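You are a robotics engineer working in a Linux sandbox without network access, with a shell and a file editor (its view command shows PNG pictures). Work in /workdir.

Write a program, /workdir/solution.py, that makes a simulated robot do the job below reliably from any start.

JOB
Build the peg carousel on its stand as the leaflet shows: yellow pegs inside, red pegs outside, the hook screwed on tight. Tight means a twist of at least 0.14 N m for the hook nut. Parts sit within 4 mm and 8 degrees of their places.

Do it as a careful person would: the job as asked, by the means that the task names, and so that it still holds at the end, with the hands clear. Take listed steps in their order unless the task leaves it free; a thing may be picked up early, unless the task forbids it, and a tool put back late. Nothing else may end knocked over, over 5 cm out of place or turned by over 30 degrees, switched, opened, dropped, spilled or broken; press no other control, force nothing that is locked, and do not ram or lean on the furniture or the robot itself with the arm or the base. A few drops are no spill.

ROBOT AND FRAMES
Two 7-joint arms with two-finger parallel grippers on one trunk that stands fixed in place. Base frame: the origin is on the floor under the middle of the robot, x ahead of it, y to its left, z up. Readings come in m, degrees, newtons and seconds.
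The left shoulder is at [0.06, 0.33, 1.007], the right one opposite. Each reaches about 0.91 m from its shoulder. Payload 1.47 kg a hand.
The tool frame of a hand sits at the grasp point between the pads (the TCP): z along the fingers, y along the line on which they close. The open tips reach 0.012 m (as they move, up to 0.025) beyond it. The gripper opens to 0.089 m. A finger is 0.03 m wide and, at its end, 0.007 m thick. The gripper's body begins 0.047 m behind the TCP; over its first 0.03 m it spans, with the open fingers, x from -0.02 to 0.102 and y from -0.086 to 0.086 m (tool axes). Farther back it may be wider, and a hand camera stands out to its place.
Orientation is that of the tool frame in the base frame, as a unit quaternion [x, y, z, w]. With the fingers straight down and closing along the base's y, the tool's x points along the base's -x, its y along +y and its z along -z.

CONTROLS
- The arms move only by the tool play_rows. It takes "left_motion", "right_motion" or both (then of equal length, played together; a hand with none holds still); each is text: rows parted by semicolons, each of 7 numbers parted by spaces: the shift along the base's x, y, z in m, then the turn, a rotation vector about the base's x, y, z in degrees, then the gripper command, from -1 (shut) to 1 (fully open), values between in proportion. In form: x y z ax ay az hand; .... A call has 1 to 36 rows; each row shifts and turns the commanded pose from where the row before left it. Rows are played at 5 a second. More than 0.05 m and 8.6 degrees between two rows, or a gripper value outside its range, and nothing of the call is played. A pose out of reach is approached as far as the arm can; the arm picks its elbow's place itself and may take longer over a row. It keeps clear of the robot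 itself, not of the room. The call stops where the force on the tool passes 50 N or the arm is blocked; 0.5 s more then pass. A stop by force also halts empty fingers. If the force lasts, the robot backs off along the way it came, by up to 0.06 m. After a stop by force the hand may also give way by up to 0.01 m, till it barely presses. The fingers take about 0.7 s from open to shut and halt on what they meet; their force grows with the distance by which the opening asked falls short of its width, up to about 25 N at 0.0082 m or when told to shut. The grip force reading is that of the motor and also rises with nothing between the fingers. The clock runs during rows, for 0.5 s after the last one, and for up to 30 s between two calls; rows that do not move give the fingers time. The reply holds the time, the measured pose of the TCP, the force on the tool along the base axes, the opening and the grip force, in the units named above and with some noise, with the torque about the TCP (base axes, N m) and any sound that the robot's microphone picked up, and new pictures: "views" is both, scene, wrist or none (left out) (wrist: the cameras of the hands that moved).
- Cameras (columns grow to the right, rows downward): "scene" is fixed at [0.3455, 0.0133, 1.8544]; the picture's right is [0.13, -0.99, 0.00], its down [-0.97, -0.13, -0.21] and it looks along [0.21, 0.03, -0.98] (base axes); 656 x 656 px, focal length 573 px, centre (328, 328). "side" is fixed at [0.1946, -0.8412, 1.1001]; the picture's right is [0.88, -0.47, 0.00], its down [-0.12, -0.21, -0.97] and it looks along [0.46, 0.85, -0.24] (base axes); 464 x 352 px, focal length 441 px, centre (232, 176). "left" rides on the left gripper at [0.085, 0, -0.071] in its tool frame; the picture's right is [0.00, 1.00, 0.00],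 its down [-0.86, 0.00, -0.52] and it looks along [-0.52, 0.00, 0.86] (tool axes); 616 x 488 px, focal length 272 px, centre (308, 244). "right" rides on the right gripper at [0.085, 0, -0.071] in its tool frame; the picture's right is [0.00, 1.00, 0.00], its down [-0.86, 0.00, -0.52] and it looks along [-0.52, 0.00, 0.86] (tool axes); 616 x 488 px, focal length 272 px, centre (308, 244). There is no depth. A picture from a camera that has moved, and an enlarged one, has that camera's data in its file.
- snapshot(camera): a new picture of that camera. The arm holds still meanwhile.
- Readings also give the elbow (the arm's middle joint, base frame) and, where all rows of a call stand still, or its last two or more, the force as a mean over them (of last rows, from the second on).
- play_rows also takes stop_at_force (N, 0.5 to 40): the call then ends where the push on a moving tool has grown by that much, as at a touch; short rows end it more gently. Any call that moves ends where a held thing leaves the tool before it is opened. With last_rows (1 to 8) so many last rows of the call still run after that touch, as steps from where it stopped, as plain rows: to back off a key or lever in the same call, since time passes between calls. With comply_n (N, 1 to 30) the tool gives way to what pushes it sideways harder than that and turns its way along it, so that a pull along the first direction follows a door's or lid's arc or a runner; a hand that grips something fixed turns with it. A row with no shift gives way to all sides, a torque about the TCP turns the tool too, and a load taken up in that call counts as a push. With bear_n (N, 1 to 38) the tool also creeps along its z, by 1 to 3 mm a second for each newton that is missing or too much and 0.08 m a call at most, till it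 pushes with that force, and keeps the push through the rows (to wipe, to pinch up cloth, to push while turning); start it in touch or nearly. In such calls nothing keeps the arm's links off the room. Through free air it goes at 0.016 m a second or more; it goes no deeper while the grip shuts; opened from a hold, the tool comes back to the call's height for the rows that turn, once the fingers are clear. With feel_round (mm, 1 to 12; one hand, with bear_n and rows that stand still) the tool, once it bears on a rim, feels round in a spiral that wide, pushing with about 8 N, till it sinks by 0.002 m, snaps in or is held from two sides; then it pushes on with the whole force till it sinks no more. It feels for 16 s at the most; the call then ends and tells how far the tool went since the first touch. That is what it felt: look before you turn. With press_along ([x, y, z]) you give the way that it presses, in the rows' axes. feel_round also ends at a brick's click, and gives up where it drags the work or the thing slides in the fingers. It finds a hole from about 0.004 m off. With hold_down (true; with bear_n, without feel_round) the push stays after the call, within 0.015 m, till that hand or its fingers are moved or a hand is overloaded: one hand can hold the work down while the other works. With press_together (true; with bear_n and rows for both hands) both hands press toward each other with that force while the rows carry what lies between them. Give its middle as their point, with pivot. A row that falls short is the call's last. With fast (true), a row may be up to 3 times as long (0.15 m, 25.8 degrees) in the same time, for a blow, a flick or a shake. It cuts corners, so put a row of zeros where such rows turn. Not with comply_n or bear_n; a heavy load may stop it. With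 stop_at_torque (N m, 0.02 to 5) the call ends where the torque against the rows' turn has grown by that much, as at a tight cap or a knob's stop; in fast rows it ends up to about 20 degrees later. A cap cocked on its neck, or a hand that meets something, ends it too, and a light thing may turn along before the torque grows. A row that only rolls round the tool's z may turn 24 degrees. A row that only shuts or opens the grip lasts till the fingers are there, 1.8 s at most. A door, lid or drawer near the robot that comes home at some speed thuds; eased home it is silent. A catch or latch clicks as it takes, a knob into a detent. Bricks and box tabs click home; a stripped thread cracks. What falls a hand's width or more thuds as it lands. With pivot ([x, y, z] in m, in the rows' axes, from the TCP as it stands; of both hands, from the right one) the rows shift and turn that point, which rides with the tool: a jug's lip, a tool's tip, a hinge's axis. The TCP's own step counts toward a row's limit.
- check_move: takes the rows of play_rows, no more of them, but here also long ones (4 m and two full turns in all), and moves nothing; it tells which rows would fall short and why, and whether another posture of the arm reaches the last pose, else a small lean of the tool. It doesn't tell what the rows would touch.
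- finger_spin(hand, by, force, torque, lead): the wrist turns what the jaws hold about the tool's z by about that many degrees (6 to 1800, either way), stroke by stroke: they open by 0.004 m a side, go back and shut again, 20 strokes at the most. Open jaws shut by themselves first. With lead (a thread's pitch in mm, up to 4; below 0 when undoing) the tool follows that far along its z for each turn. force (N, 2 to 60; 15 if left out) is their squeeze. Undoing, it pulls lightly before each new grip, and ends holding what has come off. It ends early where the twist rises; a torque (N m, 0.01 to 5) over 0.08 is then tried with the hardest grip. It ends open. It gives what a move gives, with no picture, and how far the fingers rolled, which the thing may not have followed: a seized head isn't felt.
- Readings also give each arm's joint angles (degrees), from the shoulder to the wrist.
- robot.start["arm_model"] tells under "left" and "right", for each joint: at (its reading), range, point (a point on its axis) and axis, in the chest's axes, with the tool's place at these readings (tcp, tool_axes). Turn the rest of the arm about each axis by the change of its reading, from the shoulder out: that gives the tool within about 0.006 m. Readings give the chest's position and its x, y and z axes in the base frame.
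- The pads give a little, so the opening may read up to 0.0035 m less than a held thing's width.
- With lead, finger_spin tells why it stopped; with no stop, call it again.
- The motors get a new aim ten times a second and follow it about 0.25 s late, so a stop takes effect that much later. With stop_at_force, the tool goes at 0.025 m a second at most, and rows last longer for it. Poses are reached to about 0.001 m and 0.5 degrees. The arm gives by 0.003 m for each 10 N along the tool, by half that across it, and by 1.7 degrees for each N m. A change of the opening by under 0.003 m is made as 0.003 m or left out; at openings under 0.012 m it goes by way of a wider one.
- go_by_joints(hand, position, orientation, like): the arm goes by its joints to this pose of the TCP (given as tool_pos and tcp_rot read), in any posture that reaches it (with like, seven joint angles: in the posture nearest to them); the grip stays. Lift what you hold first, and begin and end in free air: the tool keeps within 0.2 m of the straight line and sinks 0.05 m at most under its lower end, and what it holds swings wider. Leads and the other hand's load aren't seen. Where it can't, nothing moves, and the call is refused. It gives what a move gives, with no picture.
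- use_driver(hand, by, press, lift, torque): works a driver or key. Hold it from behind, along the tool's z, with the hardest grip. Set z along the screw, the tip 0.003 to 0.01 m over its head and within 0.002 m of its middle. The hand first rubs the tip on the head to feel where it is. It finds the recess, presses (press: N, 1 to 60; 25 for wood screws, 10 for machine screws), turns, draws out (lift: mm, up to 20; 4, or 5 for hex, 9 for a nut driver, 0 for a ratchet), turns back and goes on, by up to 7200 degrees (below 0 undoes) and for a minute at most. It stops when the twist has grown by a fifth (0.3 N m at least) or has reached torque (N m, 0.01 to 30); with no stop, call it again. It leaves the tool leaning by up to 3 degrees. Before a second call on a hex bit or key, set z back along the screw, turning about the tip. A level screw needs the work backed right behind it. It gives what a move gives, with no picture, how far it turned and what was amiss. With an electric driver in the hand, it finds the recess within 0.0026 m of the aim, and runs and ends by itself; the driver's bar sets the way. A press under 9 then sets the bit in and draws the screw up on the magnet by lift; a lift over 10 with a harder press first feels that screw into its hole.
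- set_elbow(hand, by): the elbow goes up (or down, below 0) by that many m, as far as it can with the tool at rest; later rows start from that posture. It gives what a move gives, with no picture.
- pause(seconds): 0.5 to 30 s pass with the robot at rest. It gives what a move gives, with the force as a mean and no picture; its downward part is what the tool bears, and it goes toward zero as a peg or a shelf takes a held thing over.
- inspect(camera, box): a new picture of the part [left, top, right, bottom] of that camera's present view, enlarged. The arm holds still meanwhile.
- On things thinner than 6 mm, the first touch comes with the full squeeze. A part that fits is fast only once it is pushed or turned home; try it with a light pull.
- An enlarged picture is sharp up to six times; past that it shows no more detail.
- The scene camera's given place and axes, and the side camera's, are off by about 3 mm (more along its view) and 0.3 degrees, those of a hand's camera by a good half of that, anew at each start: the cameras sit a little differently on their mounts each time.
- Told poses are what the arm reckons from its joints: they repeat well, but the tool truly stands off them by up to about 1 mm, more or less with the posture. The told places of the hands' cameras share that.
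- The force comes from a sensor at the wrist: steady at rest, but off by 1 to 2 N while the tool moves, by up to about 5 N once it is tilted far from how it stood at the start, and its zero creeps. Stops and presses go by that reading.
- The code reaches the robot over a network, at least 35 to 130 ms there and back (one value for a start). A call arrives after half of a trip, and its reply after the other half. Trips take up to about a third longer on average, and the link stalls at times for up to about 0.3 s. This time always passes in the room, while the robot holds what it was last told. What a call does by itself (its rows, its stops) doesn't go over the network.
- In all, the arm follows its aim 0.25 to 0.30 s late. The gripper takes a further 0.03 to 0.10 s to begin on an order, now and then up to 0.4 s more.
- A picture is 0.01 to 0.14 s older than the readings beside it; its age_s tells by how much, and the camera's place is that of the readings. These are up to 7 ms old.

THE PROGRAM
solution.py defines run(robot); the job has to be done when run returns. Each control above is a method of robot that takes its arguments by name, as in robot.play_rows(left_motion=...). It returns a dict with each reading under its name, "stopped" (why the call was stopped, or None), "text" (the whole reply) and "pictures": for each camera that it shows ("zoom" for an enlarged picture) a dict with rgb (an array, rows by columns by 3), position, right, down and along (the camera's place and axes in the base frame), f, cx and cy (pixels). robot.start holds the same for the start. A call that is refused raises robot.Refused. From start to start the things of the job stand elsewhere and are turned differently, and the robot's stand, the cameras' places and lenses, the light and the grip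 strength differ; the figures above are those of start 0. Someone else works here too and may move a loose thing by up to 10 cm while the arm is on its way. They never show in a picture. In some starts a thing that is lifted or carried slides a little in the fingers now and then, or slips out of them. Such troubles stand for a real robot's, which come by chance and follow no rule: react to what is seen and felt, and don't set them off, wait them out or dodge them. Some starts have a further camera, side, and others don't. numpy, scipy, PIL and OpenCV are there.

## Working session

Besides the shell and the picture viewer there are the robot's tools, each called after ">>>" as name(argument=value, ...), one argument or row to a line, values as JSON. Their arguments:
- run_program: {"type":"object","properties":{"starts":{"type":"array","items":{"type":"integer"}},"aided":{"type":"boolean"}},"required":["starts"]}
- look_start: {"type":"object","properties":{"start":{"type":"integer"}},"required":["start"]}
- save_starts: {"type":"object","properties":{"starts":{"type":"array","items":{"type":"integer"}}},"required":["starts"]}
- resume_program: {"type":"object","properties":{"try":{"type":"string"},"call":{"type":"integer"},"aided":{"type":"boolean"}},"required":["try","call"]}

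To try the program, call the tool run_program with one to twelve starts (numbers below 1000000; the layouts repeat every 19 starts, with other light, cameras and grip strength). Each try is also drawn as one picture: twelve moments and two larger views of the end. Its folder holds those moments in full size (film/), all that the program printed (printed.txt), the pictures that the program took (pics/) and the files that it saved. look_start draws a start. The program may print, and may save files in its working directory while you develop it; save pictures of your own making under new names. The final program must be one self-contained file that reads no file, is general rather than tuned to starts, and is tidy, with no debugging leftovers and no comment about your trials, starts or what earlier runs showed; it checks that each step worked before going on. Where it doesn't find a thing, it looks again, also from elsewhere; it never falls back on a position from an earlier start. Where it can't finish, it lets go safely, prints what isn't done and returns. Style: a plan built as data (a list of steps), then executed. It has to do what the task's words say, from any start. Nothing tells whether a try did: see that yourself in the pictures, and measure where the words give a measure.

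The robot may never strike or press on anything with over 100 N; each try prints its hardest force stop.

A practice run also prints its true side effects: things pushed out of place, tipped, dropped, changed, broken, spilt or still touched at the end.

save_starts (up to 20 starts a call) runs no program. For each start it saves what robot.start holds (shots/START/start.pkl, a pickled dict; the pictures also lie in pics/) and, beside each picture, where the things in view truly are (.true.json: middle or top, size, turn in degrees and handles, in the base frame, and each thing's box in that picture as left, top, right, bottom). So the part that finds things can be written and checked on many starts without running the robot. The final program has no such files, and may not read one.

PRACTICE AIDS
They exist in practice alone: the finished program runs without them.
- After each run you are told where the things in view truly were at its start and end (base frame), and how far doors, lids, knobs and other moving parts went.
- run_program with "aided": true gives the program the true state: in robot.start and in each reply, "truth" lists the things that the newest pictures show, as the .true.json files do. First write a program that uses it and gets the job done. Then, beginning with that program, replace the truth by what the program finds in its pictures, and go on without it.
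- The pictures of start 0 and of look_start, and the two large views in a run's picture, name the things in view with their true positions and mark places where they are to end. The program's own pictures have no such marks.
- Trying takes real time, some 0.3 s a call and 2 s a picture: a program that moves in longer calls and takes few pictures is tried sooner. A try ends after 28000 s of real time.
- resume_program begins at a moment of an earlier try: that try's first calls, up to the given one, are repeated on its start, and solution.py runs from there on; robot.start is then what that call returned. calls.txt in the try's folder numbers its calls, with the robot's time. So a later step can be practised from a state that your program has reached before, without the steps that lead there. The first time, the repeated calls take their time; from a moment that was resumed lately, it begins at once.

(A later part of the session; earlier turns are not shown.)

```bash
cd /workdir; for s in 196 144 160 138; do echo == $s; grep -h "FORCED\|unlike\|SETBACK" runs/058_start$s/diag.txt | sed 's/  */ /g; s/^\[\([0-9]*\) [0-9]*\]/\1/' | cut -c1-90 | awk '/unlike/{printf "%s |", substr($0,index($0,"[")); next}{print " " $0}'; done
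```

```text
== 196
 83 SETBACK in go : the arm slipped out of the fingers
[11.4 21.9 38.2 49.2 54.3] 503 |[ 5.1 11.4 23. 34.2 43.5] 492 |[ 6.6 22. 39.2 51.4 58.1] 492 |[ 9.5 12.4 22.6 33.2 42.9] 468 | 151 FORCED False [0.843]
[ 7.3 10.9 15.8 20.1 24.1] 475 |[ 7.8 11.2 15.7 19.9 23.3] 459 |[13.1 13.6 15.7 18.2 20.6] 428 |[ 5.3 12. 18.9 24.7 28.9] 428 | 189 FORCED False [0.842, 0.814]
[ 5.8 17.2 28.1 34.1 36.8] 662 |[ 7. 17.6 28.4 35. 38.4] 613 |[10.8 15.7 22.4 27.4 31. ] 591 |[10.5 11.5 20.4 27.1 31.4] 518 | 232 FORCED False [0.814, 0.814, 0.842]
[11.3 8.7 10.3 13.6 16.9] 2275 |[ 9.5 12.1 16.1 20.6 24.1] 2260 |[11.9 12.1 13.9 16.5 19.3] 2284 |[ 4. 5. 7.7 11. 13.9] 2279 | 306 FORCED False [0.814, 0.814, 0.814, 0.841]
[ 6.3 7.8 12.3 16.8 20. ] 2680 |[ 7. 6.8 9.1 12.1 15. ] 2623 |[ 5.2 8. 11.4 14.7 17.7] 2551 |[ 4.2 4.7 8.1 11.9 15.2] 2482 |[ 5.2 9.9 15.2 19.9 23.4] 2484 | 353 FORCED False [0.841, 0.814, 0.814, 0.814, 0.814]
[ 6.8 13.4 20.2 25.7 30.2] 3151 |[10.2 11.4 15.1 19.3 23. ] 3106 |[ 9.3 15.5 22.3 28.6 34. ] 2917 |[ 9.5 11.4 15.4 19.6 23.2] 2858 | 404 FORCED False [0.814, 0.814, 0.841, 0.814, 0.814, 0.814]
== 144
[13.7 21.4 30.7 38. 41.9] 516 |[ 5.3 10.5 17.6 24.2 30. ] 510 |[ 8. 13.4 20.4 27.1 32.8] 510 |[ 8.4 19. 30.2 38.3 43.7] 504 | 154 FORCED False [0.841]
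[14. 19.9 30. 37.5 42.7] 526 |[ 6.7 14.7 26.1 34.5 38.8] 570 |[ 7.2 7.3 16.8 25.1 31.8] 864 | 189 FORCED False [0.843, 0.814]
[ 7.4 9.6 14.7 19.2 22.4] 1146 |[ 5.8 7.4 9.9 12.6 15. ] 1194 |[13.5 13.5 14.7 16.1 17.9] 1539 |[ 4.9 7. 11.3 15.5 18.8] 1781 | 230 FORCED False [0.814, 0.814, 0.843]
[13.6 11.4 17.9 24. 28.4] 2205 |[ 7.4 11.6 19.1 24.6 28. ] 2199 |[17.5 18.5 21.5 24.8 27.6] 2246 |[ 5.7 13.3 21.6 27. 30.5] 2190 | 276 FORCED False [0.814, 0.814, 0.84, 0.814]
 288 SETBACK in pick : the fingers have no room at the arm
[13.8 18.3 23.6 28.3 31. ] 2486 |[11.7 16. 23.9 30.3 34.4] 2413 |[ 5.6 9.7 17.8 24.5 29.8] 2352 | 324 FORCED False [0.814, 0.814, 0.813, 0.842, 0.814]
 343 SETBACK in go : the arm slipped out of the fingers
[ 6.4 6.7 14. 18.9 21.9] 3322 |[ 6.4 8. 12.5 16.8 20.1] 3685 |[ 4.2 8.9 13.9 18. 20.9] 3904 |[ 4.2 11.4 18.1 21.7 23.7] 4019 | 398 FORCED False [0.844, 0.814, 0.814, 0.813, 0.814, 0.814]
== 160
[11.1 10.4 14.4 17.5 19.7] 504 |[ 9.8 12.8 16.6 19.5 21.8] 472 |[ 8.3 10.4 17.3 22.3 26.6] 463 |[ 9.2 16. 23.3 28.7 32.9] 456 | 159 FORCED False [0.843]
[12.5 15.3 22.2 26.7 28.9] 482 |[12.6 14. 18.7 23. 26.6] 493 |[ 2.4 12.7 21.3 26.7 30.2] 522 |[10.9 14. 20.2 24.6 27.6] 822 | 198 FORCED False [0.814, 0.842]
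[ 6.9 4.4 10.1 15.7 19.2] 964 |[ 7.5 7.9 10.7 14.6 18.4] 964 |[ 5.5 6.8 10.5 14.6 18.5] 913 |[ 4.4 10.3 16.6 21.4 24.7] 957 | 241 FORCED False [0.814, 0.814, 0.843]
[ 9.1 9.6 12.8 16. 18.8] 2250 |[ 4. 7. 10.3 13.2 15.5] 2296 |[ 9.1 9. 11.1 13.8 16.2] 2290 |[ 4.2 11. 15.8 19.4 22.1] 2229 | 290 FORCED False [0.814, 0.814, 0.814, 0.84]
[11.7 13.5 20.3 26.3 30.5] 2445 |[ 7.3 12. 17.7 22.6 26.3] 2448 |[ 6.6 6.3 11.5 16.5 21.2] 2434 |[ 4.6 10.4 16.1 21.2 25.5] 2411 |[ 9.6 15. 21.9 26.6 30.1] 2312 | 336 FORCED False [0.814, 0.814, 0.841, 0.814, 0.813]
[12.6 10.8 15.8 21.9 26.5] 3112 |[ 4.7 12.7 20.5 26.6 30.6] 3003 |[ 3.1 6.7 12.4 17.5 21.7] 2953 |[ 4.1 10. 16.9 22.7 27. ] 2792 | 392 FORCED False [0.843, 0.814, 0.814, 0.814, 0.814, 0.813]
== 138
[10.1 14.5 26.8 38. 44.7] 504 |[ 9.2 21. 37.7 48.9 53.4] 504 |[ 7.4 23.2 40.8 53.2 59.7] 492 | 140 FORCED False [0.842]
[19.4 11.9 14.2 19.1 22.3] 487 |[ 3.1 4.9 11.7 18.2 23.6] 515 |[14. 18.5 24.7 30.4 33.6] 521 |[ 9.1 8.3 18.6 25.4 29.2] 534 | 179 FORCED False [0.842, 0.814]
[ 3.6 11.4 19.3 23.5 25.4] 951 |[ 5.3 15.3 23.3 27.3 29. ] 930 |[13. 15.9 22.5 26.5 28.5] 1032 | 220 FORCED False [0.813, 0.842, 0.814]
[11.5 15.6 19.3 21.5 23.2] 1980 |[ 7. 10.2 14.6 17.4 19.2] 1979 |[ 8.8 9.7 12.4 15.1 17.3] 2052 |[ 5.2 7.1 9.9 12.7 15.1] 2064 | 271 FORCED False [0.843, 0.813, 0.814, 0.814]
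[14.8 10.3 11.3 14.4 18.3] 2142 |[10.4 12.5 15.3 18.3 21.2] 2178 |[ 6.8 5. 6.8 9.4 12.2] 2160 |[11.5 14.6 16.8 20.3 23.7] 2159 | 309 FORCED False [0.814, 0.813, 0.814, 0.843, 0.814]
[ 5.3 8.2 13.1 16.5 18.7] 1743 |[ 6.8 9.5 13.1 16.1 18.3] 1775 |[ 4.7 5.6 9.3 12.5 14.9] 1885 |[ 6.3 10.9 14.9 18.1 20. ] 1922 | 372 FORCED False [0.814, 0.813, 0.842, 0.814, 0.814, 0.814]
```

```bash
cd /workdir && python dev/final.py && python -c "import solution" && cp solution.py bak/final_059.py && cp -r src bak/src_059 && ! grep -n "FORCED\|_FITS\|shot(" solution.py && echo ready
```

```text
2755 lines; longest 140
ready
```

>>> run_program(
  starts=[186,187,188,189,190,191,192,193],
)

```text
start 186: the program ran to its end; ended at 1298 s after 651 calls; force stops 0; side effects: none; picture: runs/059_start186/film.png
truly, at the start (base frame, m): carousel arm middle [0.62, 0.377, 0.752], turned 25.0 degrees; hanging peg middle [0.441, -0.384, 0.779], turned 0.0 degrees; hanging peg middle [0.409, -0.419, 0.779], turned 23.0 degrees; carousel arm middle [0.449, 0.226, 0.756], turned -135.0 degrees; hanging peg middle [0.458, -0.066, 0.779], turned 61.0 degrees; hanging peg middle [0.619, -0.343, 0.779], turned -95.0 degrees; carousel arm middle [0.669, 0.244, 0.756], turned -151.0 degrees; hanging peg middle [0.598, -0.464, 0.779], turned 105.0 degrees; hanging peg middle [0.677, -0.243, 0.779], turned 12.0 degrees; carousel arm middle [0.475, 0.363, 0.752], turned 105.0 degrees; hanging peg middle [0.417, -0.31, 0.779], turned -137.0 degrees; hanging peg middle [0.505, -0.436, 0.779], turned -31.0 degrees; carousel arm middle [0.575, 0.164, 0.768], turned 0.0 degrees; hanging peg middle [0.646, -0.077, 0.779], turned 179.0 degrees; hanging peg middle [0.632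, -0.303, 0.779], turned -24.0 degrees; carousel arm middle [0.504, 0.046, 0.756], turned -112.0 degrees
truly, at the end (base frame, m): carousel arm middle [0.584, 0.014, 0.815], turned 87.0 degrees; hanging peg middle [0.516, -0.019, 0.811], turned 148.0 degrees; hanging peg middle [0.572, -0.182, 0.811], turned -95.0 degrees; carousel arm middle [0.518, -0.02, 0.815], turned 148.0 degrees; hanging peg middle [0.649, -0.027, 0.811], turned -154.0 degrees; hanging peg middle [0.691, -0.006, 0.811], turned 26.0 degrees; carousel arm middle [0.647, -0.027, 0.815], turned 26.0 degrees; hanging peg middle [0.575, -0.136, 0.811], turned 86.0 degrees; hanging peg middle [0.586, 0.062, 0.811], turned -93.0 degrees; carousel arm middle [0.642, -0.101, 0.815], turned -34.0 degrees; hanging peg middle [0.644, -0.102, 0.811], turned 147.0 degrees; hanging peg middle [0.471, -0.115, 0.811], turned 30.0 degrees; carousel arm middle [0.514, -0.093, 0.815], turned -153.0 degrees; hanging peg middle [0.512, -0.094, 0.811], turned 28.0 degrees; hanging peg middle [0.682, -0.128, 0.811], turned -34.0 degrees; carousel arm middle [0.575, -0.134, 0.815], turned -94.0 degrees
The carousel is built.

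start 187: the program ran to its end; ended at 1458 s after 687 calls; force stops 0; side effects: none; picture: runs/059_start187/film.png
truly, at the start (base frame, m): carousel arm middle [0.637, 0.365, 0.769], turned 155.0 degrees; hanging peg middle [0.659, -0.379, 0.779], turned 106.0 degrees; hanging peg middle [0.654, -0.433, 0.779], turned -105.0 degrees; carousel arm middle [0.468, 0.199, 0.756], turned 77.0 degrees; hanging peg middle [0.595, -0.156, 0.779], turned -3.0 degrees; hanging peg middle [0.387, -0.353, 0.77], turned -19.0 degrees; carousel arm middle [0.507, 0.35, 0.769], turned 34.0 degrees; hanging peg middle [0.44, -0.324, 0.779], turned -75.0 degrees; hanging peg middle [0.51, -0.106, 0.779], turned -174.0 degrees; carousel arm middle [0.745, 0.254, 0.754], turned 130.0 degrees; hanging peg middle [0.679, -0.23, 0.779], turned -148.0 degrees; hanging peg middle [0.602, -0.448, 0.779], turned 157.0 degrees; carousel arm middle [0.575, 0.214, 0.768], turned 0.0 degrees; hanging peg middle [0.674, -0.152, 0.779], turned 68.0 degrees; hanging peg middle [0.605, -0.415, 0.779], turned -173.0 degrees; carousel arm middle [0.542, 0.076, 0.756], turned -22.0 degrees
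truly, at the end (base frame, m): carousel arm middle [0.647, 0.023, 0.815], turned 26.0 degrees; hanging peg middle [0.648, 0.024, 0.811], turned 23.0 degrees; hanging peg middle [0.571, -0.132, 0.811], turned -94.0 degrees; carousel arm middle [0.517, 0.031, 0.815], turned 148.0 degrees; hanging peg middle [0.585, 0.066, 0.811], turned -93.0 degrees; hanging peg middle [0.69, 0.044, 0.811], turned 25.0 degrees; carousel arm middle [0.574, -0.084, 0.815], turned -94.0 degrees; hanging peg middle [0.511, -0.043, 0.811], turned 26.0 degrees; hanging peg middle [0.469, -0.063, 0.811], turned -154.0 degrees; carousel arm middle [0.513, -0.042, 0.815], turned -154.0 degrees; hanging peg middle [0.643, -0.052, 0.811], turned -35.0 degrees; hanging peg middle [0.477, 0.056, 0.811], turned -32.0 degrees; carousel arm middle [0.585, 0.065, 0.815], turned 86.0 degrees; hanging peg middle [0.574, -0.086, 0.811], turned 86.0 degrees; hanging peg middle [0.681, -0.078, 0.811], turned 145.0 degrees; carousel arm middle [0.641, -0.052, 0.815], turned -34.0 degrees
The carousel is built.

start 188: the program ran to its end; ended at 1735 s after 887 calls; force stops 0; side effects: none; picture: runs/059_start188/film.png
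truly, at the start (base frame, m): carousel arm middle [0.515, 0.3, 0.756], turned 119.0 degrees; hanging peg middle [0.523, -0.397, 0.779], turned 148.0 degrees; hanging peg middle [0.456, -0.276, 0.779], turned 173.0 degrees; carousel arm middle [0.68, 0.471, 0.751], turned -60.0 degrees; hanging peg middle [0.462, 0.091, 0.779], turned 148.0 degrees; hanging peg middle [0.561, -0.264, 0.779], turned 141.0 degrees; carousel arm middle [0.541, 0.403, 0.779], turned -26.0 degrees; hanging peg middle [0.459, -0.239, 0.779], turned -85.0 degrees; hanging peg middle [0.679, -0.122, 0.779], turned 33.0 degrees; carousel arm middle [0.675, 0.338, 0.771], turned 45.0 degrees; hanging peg middle [0.598, -0.357, 0.779], turned -137.0 degrees; hanging peg middle [0.686, -0.362, 0.779], turned 139.0 degrees; carousel arm middle [0.625, 0.264, 0.768], turned 0.0 degrees; hanging peg middle [0.453, -0.013, 0.779], turned 91.0 degrees; hanging peg middle [0.735, -0.197, 0.779], turned 56.0 degrees; carousel arm middle [0.637, 0.181, 0.756], turned 179.0 degrees
truly, at the end (base frame, m): carousel arm middle [0.625, -0.034, 0.815], turned -94.0 degrees; hanging peg middle [0.694, -0.002, 0.811], turned -34.0 degrees; hanging peg middle [0.732, -0.027, 0.811], turned 152.0 degrees; carousel arm middle [0.697, 0.072, 0.815], turned 25.0 degrees; hanging peg middle [0.699, 0.073, 0.811], turned -155.0 degrees; hanging peg middle [0.74, 0.093, 0.811], turned -150.0 degrees; carousel arm middle [0.635, 0.115, 0.815], turned 86.0 degrees; hanging peg middle [0.625, -0.036, 0.811], turned 85.0 degrees; hanging peg middle [0.52, -0.012, 0.811], turned 22.0 degrees; carousel arm middle [0.692, -0.001, 0.815], turned -33.0 degrees; hanging peg middle [0.567, 0.083, 0.811], turned -32.0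 degrees; hanging peg middle [0.622, -0.082, 0.811], turned 87.0 degrees; carousel arm middle [0.563, 0.008, 0.815], turned -155.0 degrees; hanging peg middle [0.561, 0.007, 0.811], turned 29.0 degrees; hanging peg middle [0.528, 0.109, 0.811], turned -35.0 degrees; carousel arm middle [0.568, 0.082, 0.815], turned 146.0 degrees
Setback: the fingers were stopped short of the arm.
The carousel is built.

start 189: the program ran to its end; ended at 1452 s after 698 calls; force stops 0; side effects: none; picture: runs/059_start189/film.png
truly, at the start (base frame, m): carousel arm middle [0.563, 0.375, 0.771], turned 178.0 degrees; hanging peg middle [0.428, -0.35, 0.779], turned -104.0 degrees; hanging peg middle [0.632, -0.41, 0.779], turned -41.0 degrees; carousel arm middle [0.451, 0.359, 0.756], turned -116.0 degrees; hanging peg middle [0.418, -0.168, 0.779], turned -157.0 degrees; hanging peg middle [0.638, -0.232, 0.779], turned -157.0 degrees; carousel arm middle [0.575, 0.302, 0.768], turned 0.0 degrees; hanging peg middle [0.679, -0.378, 0.779], turned 161.0 degrees; hanging peg middle [0.455, 0.015, 0.779], turned 154.0 degrees; carousel arm middle [0.575, 0.258, 0.768], turned 0.0 degrees; hanging peg middle [0.541, -0.429, 0.779], turned -106.0 degrees; hanging peg middle [0.435, -0.298, 0.779], turned 22.0 degrees; carousel arm middle [0.575, 0.214, 0.768], turned 0.0 degrees; hanging peg middle [0.676, -0.086, 0.779], turned 99.0 degrees; hanging peg middle [0.495, -0.221, 0.779], turned 178.0 degrees; carousel arm middle [0.575, 0.17, 0.768], turned 0.0 degrees
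truly, at the end (base frame, m): carousel arm middle [0.517, 0.029, 0.815], turned 148.0 degrees; hanging peg middle [0.644, -0.051, 0.811], turned -32.0 degrees; hanging peg middle [0.689, 0.047, 0.811], turned 31.0 degrees; carousel arm middle [0.646, 0.024, 0.815], turned 27.0 degrees; hanging peg middle [0.576, -0.086, 0.811], turned 82.0 degrees; hanging peg middle [0.585, 0.112, 0.811], turned -90.0 degrees; carousel arm middle [0.583, 0.064, 0.815], turned 88.0 degrees; hanging peg middle [0.512, -0.044, 0.811], turned -153.0 degrees; hanging peg middle [0.47, -0.064, 0.811], turned -154.0 degrees; carousel arm middle [0.513, -0.043, 0.815], turned -154.0 degrees; hanging peg middle [0.515, 0.03, 0.811], turned 145.0 degrees; hanging peg middle [0.683, -0.076, 0.811], turned -33.0 degrees; carousel arm middle [0.576, -0.084, 0.815], turned -93.0 degrees; hanging peg middle [0.583, 0.066, 0.811], turned 90.0 degrees; hanging peg middle [0.573, -0.132, 0.811], turned 89.0 degrees; carousel arm middle [0.643, -0.05, 0.815], turned -33.0 degrees
Setback: the fingers have no room at the arm.
Setback: the hook slipped out of the fingers.
The carousel is built.

start 190: the program ran to its end; ended at 1347 s after 671 calls; force stops 0; side effects: none; picture: runs/059_start190/film.png
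truly, at the start (base frame, m): carousel arm middle [0.788, 0.211, 0.756], turned 65.0 degrees; hanging peg middle [0.485, -0.372, 0.77], turned -31.0 degrees; hanging peg middle [0.663, -0.309, 0.779], turned 42.0 degrees; carousel arm middle [0.531, 0.239, 0.754], turned 161.0 degrees; hanging peg middle [0.718, -0.161, 0.779], turned -52.0 degrees; hanging peg middle [0.737, -0.261, 0.779], turned 159.0 degrees; carousel arm middle [0.712, 0.311, 0.771], turned 6.0 degrees; hanging peg middle [0.62, -0.43, 0.779], turned -54.0 degrees; hanging peg middle [0.523, -0.034, 0.779], turned 48.0 degrees; carousel arm middle [0.675, 0.258, 0.768], turned 0.0 degrees; hanging peg middle [0.58, -0.419, 0.779], turned -84.0 degrees; hanging peg middle [0.542, -0.294, 0.779], turned 74.0 degrees; carousel arm middle [0.613, 0.421, 0.756], turned 172.0 degrees; hanging peg middle [0.732, -0.113, 0.779], turned 92.0 degrees; hanging peg middle [0.744, -0.329, 0.779], turned -150.0 degrees; carousel arm middle [0.626, 0.107, 0.756], turned 12.0 degrees
truly, at the end (base frame, m): carousel arm middle [0.742, -0.051, 0.815], turned -33.0 degrees; hanging peg middle [0.684, 0.066, 0.811], turned -95.0 degrees; hanging peg middle [0.571, -0.064, 0.811], turned 31.0 degrees; carousel arm middle [0.618, 0.031, 0.815], turned 147.0 degrees; hanging peg middle [0.749, 0.023, 0.811], turned 25.0 degrees; hanging peg middle [0.674, -0.132, 0.811], turned 87.0 degrees; carousel arm middle [0.676, -0.084, 0.815], turned -93.0 degrees; hanging peg middle [0.616, 0.032, 0.811], turned -30.0 degrees; hanging peg middle [0.791, 0.042, 0.811], turned 25.0 degrees; carousel arm middle [0.614, -0.043, 0.815], turned -154.0 degrees; hanging peg middle [0.676, -0.086, 0.811], turned 86.0 degrees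; hanging peg middle [0.687, 0.112, 0.811], turned 86.0 degrees; carousel arm middle [0.684, 0.064, 0.815], turned 87.0 degrees; hanging peg middle [0.744, -0.052, 0.811], turned -36.0 degrees; hanging peg middle [0.578, 0.058, 0.811], turned 146.0 degrees; carousel arm middle [0.747, 0.022, 0.815], turned 25.0 degrees
The carousel is built.

start 191: the program ran to its end; ended at 1428 s after 735 calls; force stops 0; side effects: none; picture: runs/059_start191/film.png
truly, at the start (base frame, m): carousel arm middle [0.675, 0.44, 0.768], turned 0.0 degrees; hanging peg middle [0.583, -0.371, 0.779], turned -134.0 degrees; hanging peg middle [0.782, -0.229, 0.779], turned 164.0 degrees; carousel arm middle [0.671, 0.376, 0.771], turned -179.0 degrees; hanging peg middle [0.61, -0.052, 0.779], turned 27.0 degrees; hanging peg middle [0.552, -0.273, 0.779], turned -123.0 degrees; carousel arm middle [0.781, 0.34, 0.756], turned 91.0 degrees; hanging peg middle [0.752, -0.36, 0.779], turned -136.0 degrees; hanging peg middle [0.706, -0.101, 0.779], turned -55.0 degrees; carousel arm middle [0.557, 0.321, 0.756], turned -68.0 degrees; hanging peg middle [0.681, -0.367, 0.779], turned -100.0 degrees; hanging peg middle [0.759, -0.317, 0.779], turned -49.0 degrees; carousel arm middle [0.694, 0.3, 0.771], turned -163.0 degrees; hanging peg middle [0.779, 0.032, 0.779], turned 127.0 degrees; hanging peg middle [0.722, -0.296, 0.779], turned 179.0 degrees; carousel arm middle [0.627, 0.145, 0.756], turned -90.0 degrees
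truly, at the end (base frame, m): carousel arm middle [0.676, -0.034, 0.814], turned -93.0 degrees; hanging peg middle [0.676, -0.036, 0.811], turned 87.0 degrees; hanging peg middle [0.577, 0.106, 0.811], turned 147.0 degrees; carousel arm middle [0.617, 0.08, 0.814], turned 147.0 degrees; hanging peg middle [0.744, -0.002, 0.811], turned -33.0 degrees; hanging peg middle [0.789, 0.097, 0.811], turned -156.0 degrees; carousel arm middle [0.613, 0.007, 0.814], turned -154.0 degrees; hanging peg middle [0.748, 0.075, 0.811], turned -149.0 degrees; hanging peg middle [0.69, 0.162, 0.81], turned -93.0 degrees; carousel arm middle [0.686, 0.114, 0.814], turned 85.0 degrees; hanging peg middle [0.612, 0.006, 0.811], turned -154.0 degrees; hanging peg middle [0.782, -0.028, 0.81], turned -38.0 degrees; carousel arm middle [0.746, 0.074, 0.814], turned 28.0 degrees; hanging peg middle [0.686, 0.116, 0.811], turned -94.0 degrees; hanging peg middle [0.57, -0.014, 0.811], turned -151.0 degrees; carousel arm middle [0.742, -0.001, 0.814], turned -34.0 degrees
The carousel is built.

start 192: the program ran to its end; ended at 2231 s after 810 calls; force stops 0; side effects: none; picture: runs/059_start192/film.png
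truly, at the start (base frame, m): carousel arm middle [0.739, 0.283, 0.769], turned -154.0 degrees; hanging peg middle [0.745, -0.347, 0.779], turned 26.0 degrees; hanging peg middle [0.506, -0.444, 0.779], turned -111.0 degrees; carousel arm middle [0.563, 0.112, 0.756], turned -101.0 degrees; hanging peg middle [0.52, -0.192, 0.779], turned -72.0 degrees; hanging peg middle [0.631, -0.493, 0.779], turned 27.0 degrees; carousel arm middle [0.675, 0.202, 0.768], turned 0.0 degrees; hanging peg middle [0.659, -0.373, 0.779], turned 104.0 degrees; hanging peg middle [0.552, -0.155, 0.779], turned -132.0 degrees; carousel arm middle [0.675, 0.158, 0.768], turned 0.0 degrees; hanging peg middle [0.587, -0.506, 0.779], turned -92.0 degrees; hanging peg middle [0.507, -0.318, 0.779], turned -57.0 degrees; carousel arm middle [0.587, 0.311, 0.751], turned -103.0 degrees; hanging peg middle [0.548, -0.049, 0.779], turned 67.0 degrees; hanging peg middle [0.519, -0.349, 0.757], turned 176.0 degrees; carousel arm middle [0.659, 0.012, 0.758], turned 145.0 degrees
truly, at the end (base frame, m): carousel arm middle [0.626, -0.056, 0.819], turned 147.0 degrees; hanging peg middle [0.623, -0.056, 0.816], turned 148.0 degrees; hanging peg middle [0.788, -0.042, 0.778], turned -149.0 degrees; carousel arm middle [0.694, -0.164, 0.847], turned -85.0 degrees; hanging peg middle [0.687, -0.025, 0.791], turned -90.0 degrees; hanging peg middle [0.631, -0.493, 0.779], turned 27.0 degrees; carousel arm middle [0.754, -0.13, 0.821], turned -28.0 degrees; hanging peg middle [0.624, -0.128, 0.843], turned -150.0 degrees; hanging peg middle [0.54, -0.25, 0.779], turned -87.0 degrees; carousel arm middle [0.626, -0.126, 0.846], turned -153.0 degrees; hanging peg middle [0.693, -0.167, 0.844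], turned 95.0 degrees; hanging peg middle [0.507, -0.318, 0.779], turned -57.0 degrees; carousel arm middle [0.75, -0.062, 0.796], turned 28.0 degrees; hanging peg middle [0.755, -0.132, 0.818], turned -28.0 degrees; hanging peg middle [0.52, -0.349, 0.757], turned 176.0 degrees; carousel arm middle [0.687, -0.025, 0.795], turned 91.0 degrees
Setback: the arm measured 0 mm in the fingers instead of 12.
Setback: the hook slipped out of the fingers.
Setback: the fingers have no room at the arm.
Setback: the red peg is not in its place.
Setback: the carousel does not sit level on its stand.
Setback: the carousel does not sit level on its stand.
Setback: the carousel does not sit level on its stand.
Setback: the carousel does not sit level on its stand.
Setback: the carousel does not sit level on its stand.
Setback: the carousel does not sit level on its stand.
Setback: the carousel does not sit level on its stand.
Not done: press the red pegs into the outer holes; look the carousel over and straighten its arms.

start 193: the program ran to its end; ended at 1477 s after 780 calls; force stops 0; side effects: none; picture: runs/059_start193/film.png
truly, at the start (base frame, m): carousel arm middle [0.679, 0.394, 0.756], turned 99.0 degrees; hanging peg middle [0.468, -0.37, 0.779], turned -113.0 degrees; hanging peg middle [0.563, -0.256, 0.779], turned -177.0 degrees; carousel arm middle [0.571, 0.445, 0.751], turned -85.0 degrees; hanging peg middle [0.458, 0.016, 0.779], turned 37.0 degrees; hanging peg middle [0.636, -0.304, 0.779], turned -155.0 degrees; carousel arm middle [0.465, 0.455, 0.756], turned -176.0 degrees; hanging peg middle [0.509, -0.394, 0.779], turned 155.0 degrees; hanging peg middle [0.63, -0.038, 0.779], turned 180.0 degrees; carousel arm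 middle [0.634, 0.287, 0.756], turned -92.0 degrees; hanging peg middle [0.409, -0.364, 0.779], turned -5.0 degrees; hanging peg middle [0.548, -0.365, 0.779], turned 19.0 degrees; carousel arm middle [0.449, 0.299, 0.756], turned 52.0 degrees; hanging peg middle [0.54, -0.048, 0.779], turned 96.0 degrees; hanging peg middle [0.627, -0.24, 0.779], turned -118.0 degrees; carousel arm middle [0.584, 0.14, 0.756], turned 3.0 degrees
truly, at the end (base frame, m): carousel arm middle [0.647, 0.073, 0.815], turned 26.0 degrees; hanging peg middle [0.648, 0.074, 0.811], turned 26.0 degrees; hanging peg middle [0.588, 0.162, 0.811], turned -97.0 degrees; carousel arm middle [0.576, -0.034, 0.815], turned -93.0 degrees; hanging peg middle [0.576, -0.036, 0.811], turned -97.0 degrees; hanging peg middle [0.476, 0.106, 0.811], turned 150.0 degrees; carousel arm middle [0.514, 0.006, 0.815], turned -152.0 degrees; hanging peg middle [0.513, 0.005, 0.811], turned -153.0 degrees; hanging peg middle [0.574, -0.082, 0.811], turned -95.0 degrees; carousel arm middle [0.517, 0.08, 0.815], turned 148.0 degrees; hanging peg middle [0.516, 0.081, 0.811], turned 147.0 degrees; hanging peg middle [0.682, -0.028, 0.811], turned -33.0 degrees; carousel arm middle [0.642, -0.001, 0.815], turned -34.0 degrees; hanging peg middle [0.643, -0.002, 0.811], turned -36.0 degrees; hanging peg middle [0.471, -0.017, 0.811], turned -153.0 degrees; carousel arm middle [0.585, 0.115, 0.815], turned 86.0 degrees
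Setback: the red peg slipped out of the fingers.
Setback: the red peg slipped out of the fingers.
The carousel is built.
```

```bash
cd /workdir && ls runs/059_start192 && cat runs/059_start192/printed.txt | head -50 && wc -l runs/059_start192/calls.txt
```

```text
calls.txt
film
film.png
pics
printed.txt
solution.py
Setback: the arm measured 0 mm in the fingers instead of 12.
Setback: the hook slipped out of the fingers.
Setback: the fingers have no room at the arm.
Setback: the red peg is not in its place.
Setback: the carousel does not sit level on its stand.
Setback: the carousel does not sit level on its stand.
Setback: the carousel does not sit level on its stand.
Setback: the carousel does not sit level on its stand.
Setback: the carousel does not sit level on its stand.
Setback: the carousel does not sit level on its stand.
Setback: the carousel does not sit level on its stand.
Not done: press the red pegs into the outer holes; look the carousel over and straighten its arms.
810 runs/059_start192/calls.txt
```

View /workdir/runs/059_start192/film.png

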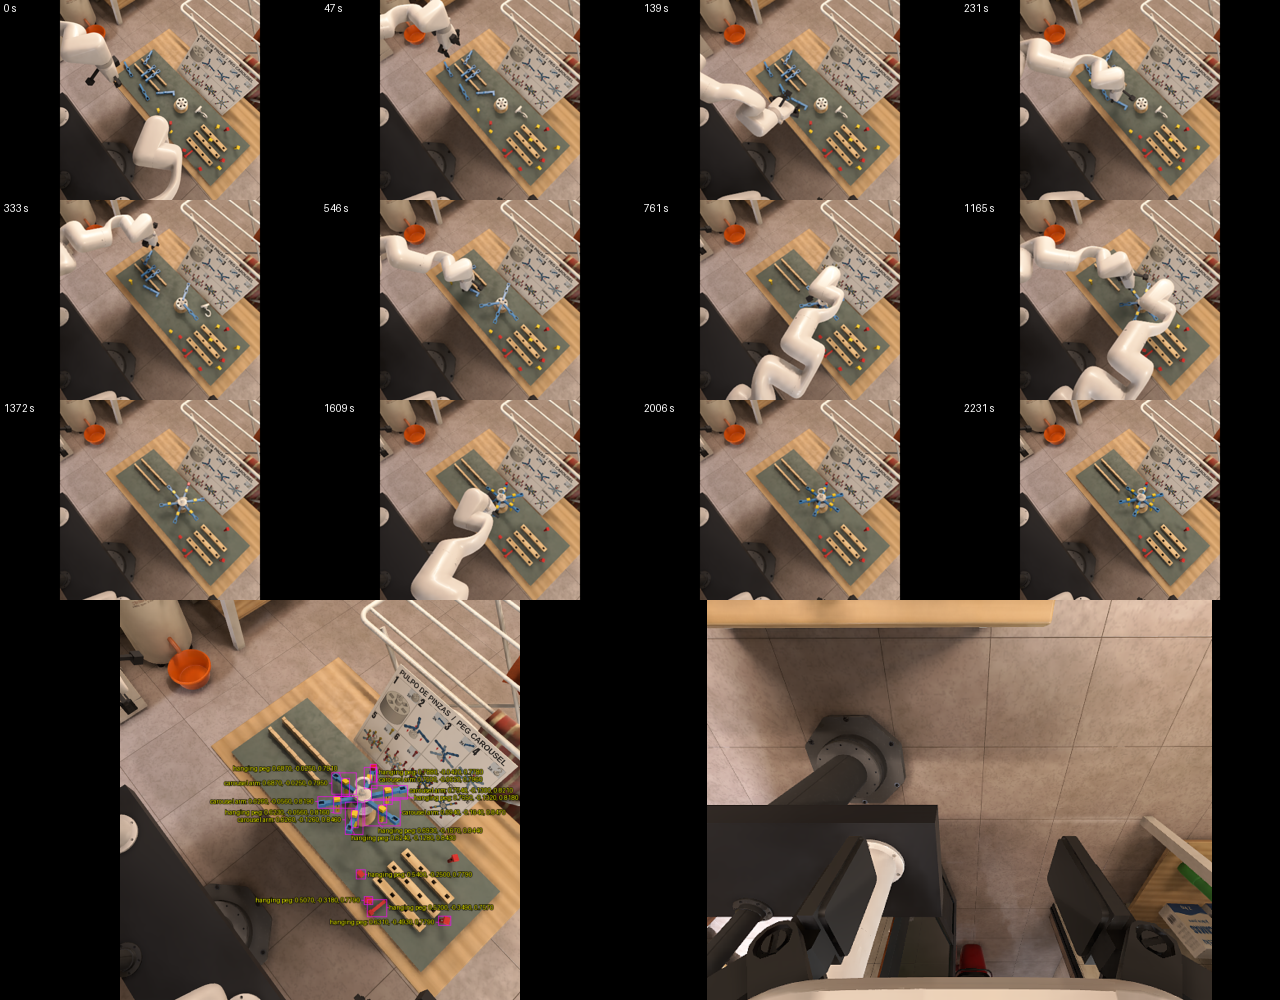

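```bash
cd /workdir && awk '{print substr($0,1,230)}' runs/059_start192/calls.txt | awk -F'[ :]+' 'NR>=620 && NR<=720'
```

```text
620 1264.0 s play_rows
621 1265.2 s play_rows
622 1265.2 s inspect
623 1267.0 s play_rows
624 1267.1 s inspect
625 1270.0 s play_rows
626 1270.0 s inspect
627 1271.1 s play_rows
628 1273.2 s play_rows
629 1273.2 s inspect
630 1278.9 s play_rows
631 1283.3 s play_rows
632 1287.6 s play_rows
633 1288.6 s play_rows
634 1289.4 s play_rows
635 1293.8 s play_rows
636 1293.8 s inspect
637 1298.5 s play_rows
638 1302.5 s play_rows
639 1302.6 s inspect
640 1302.7 s inspect
641 1302.8 s inspect
642 1302.8 s inspect
643 1302.9 s inspect
644 1303.0 s inspect
645 1303.0 s inspect
646 1310.7 s play_rows
647 1310.7 s inspect
648 1312.2 s play_rows
649 1314.4 s play_rows
650 1315.5 s play_rows
651 1317.5 s play_rows
652 1322.0 s play_rows
653 1322.0 s inspect
654 1323.3 s play_rows
655 1324.6 s play_rows
656 1324.7 s inspect
657 1326.5 s play_rows
658 1326.5 s inspect
659 1329.4 s play_rows
660 1329.5 s inspect
661 1330.5 s play_rows
662 1332.6 s play_rows
663 1332.6 s inspect
664 1337.5 s play_rows
665 1342.6 s play_rows
666 1346.8 s play_rows
667 1347.6 s play_rows
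668 1348.4 s play_rows
669 1352.8 s play_rows
670 1352.9 s inspect
671 1356.6 s play_rows
672 1357.9 s go_by_joints
673 1363.4 s play_rows
674 1363.5 s inspect
675 1372.4 s play_rows
676 1373.9 s go_by_joints
677 1378.3 s play_rows
678 1378.3 s inspect
679 1380.7 s play_rows
680 1380.8 s inspect
681 1385.7 s play_rows
682 1390.4 s play_rows
683 1390.5 s inspect
684 1395.8 s play_rows
685 1402.1 s play_rows
686 1402.1 s inspect
687 1411.1 s play_rows
688 1416.2 s play_rows
689 1416.2 s inspect
690 1426.4 s play_rows
691 1430.9 s play_rows
692 1431.0 s inspect
693 1441.5 s play_rows
694 1445.8 s play_rows
695 1445.8 s inspect
696 1460.2 s play_rows
697 1466.1 s play_rows
698 1466.2 s inspect
699 1484.9 s play_rows
700 1490.8 s play_rows
701 1490.9 s inspect
702 1512.0 s play_rows
703 1518.3 s play_rows
704 1518.4 s inspect
705 1527.5 s play_rows
706 1532.6 s play_rows
707 1532.6 s inspect
708 1543.5 s play_rows
709 1548.1 s play_rows
710 1548.2 s inspect
711 1560.1 s play_rows
712 1564.2 s play_rows
713 1564.2 s inspect
714 1577.8 s play_rows
715 1583.7 s play_rows
716 1583.8 s inspect
717 1603.2 s play_rows
718 1609.1 s play_rows
719 1609.2 s inspect
720 1629.3 s play_rows
```

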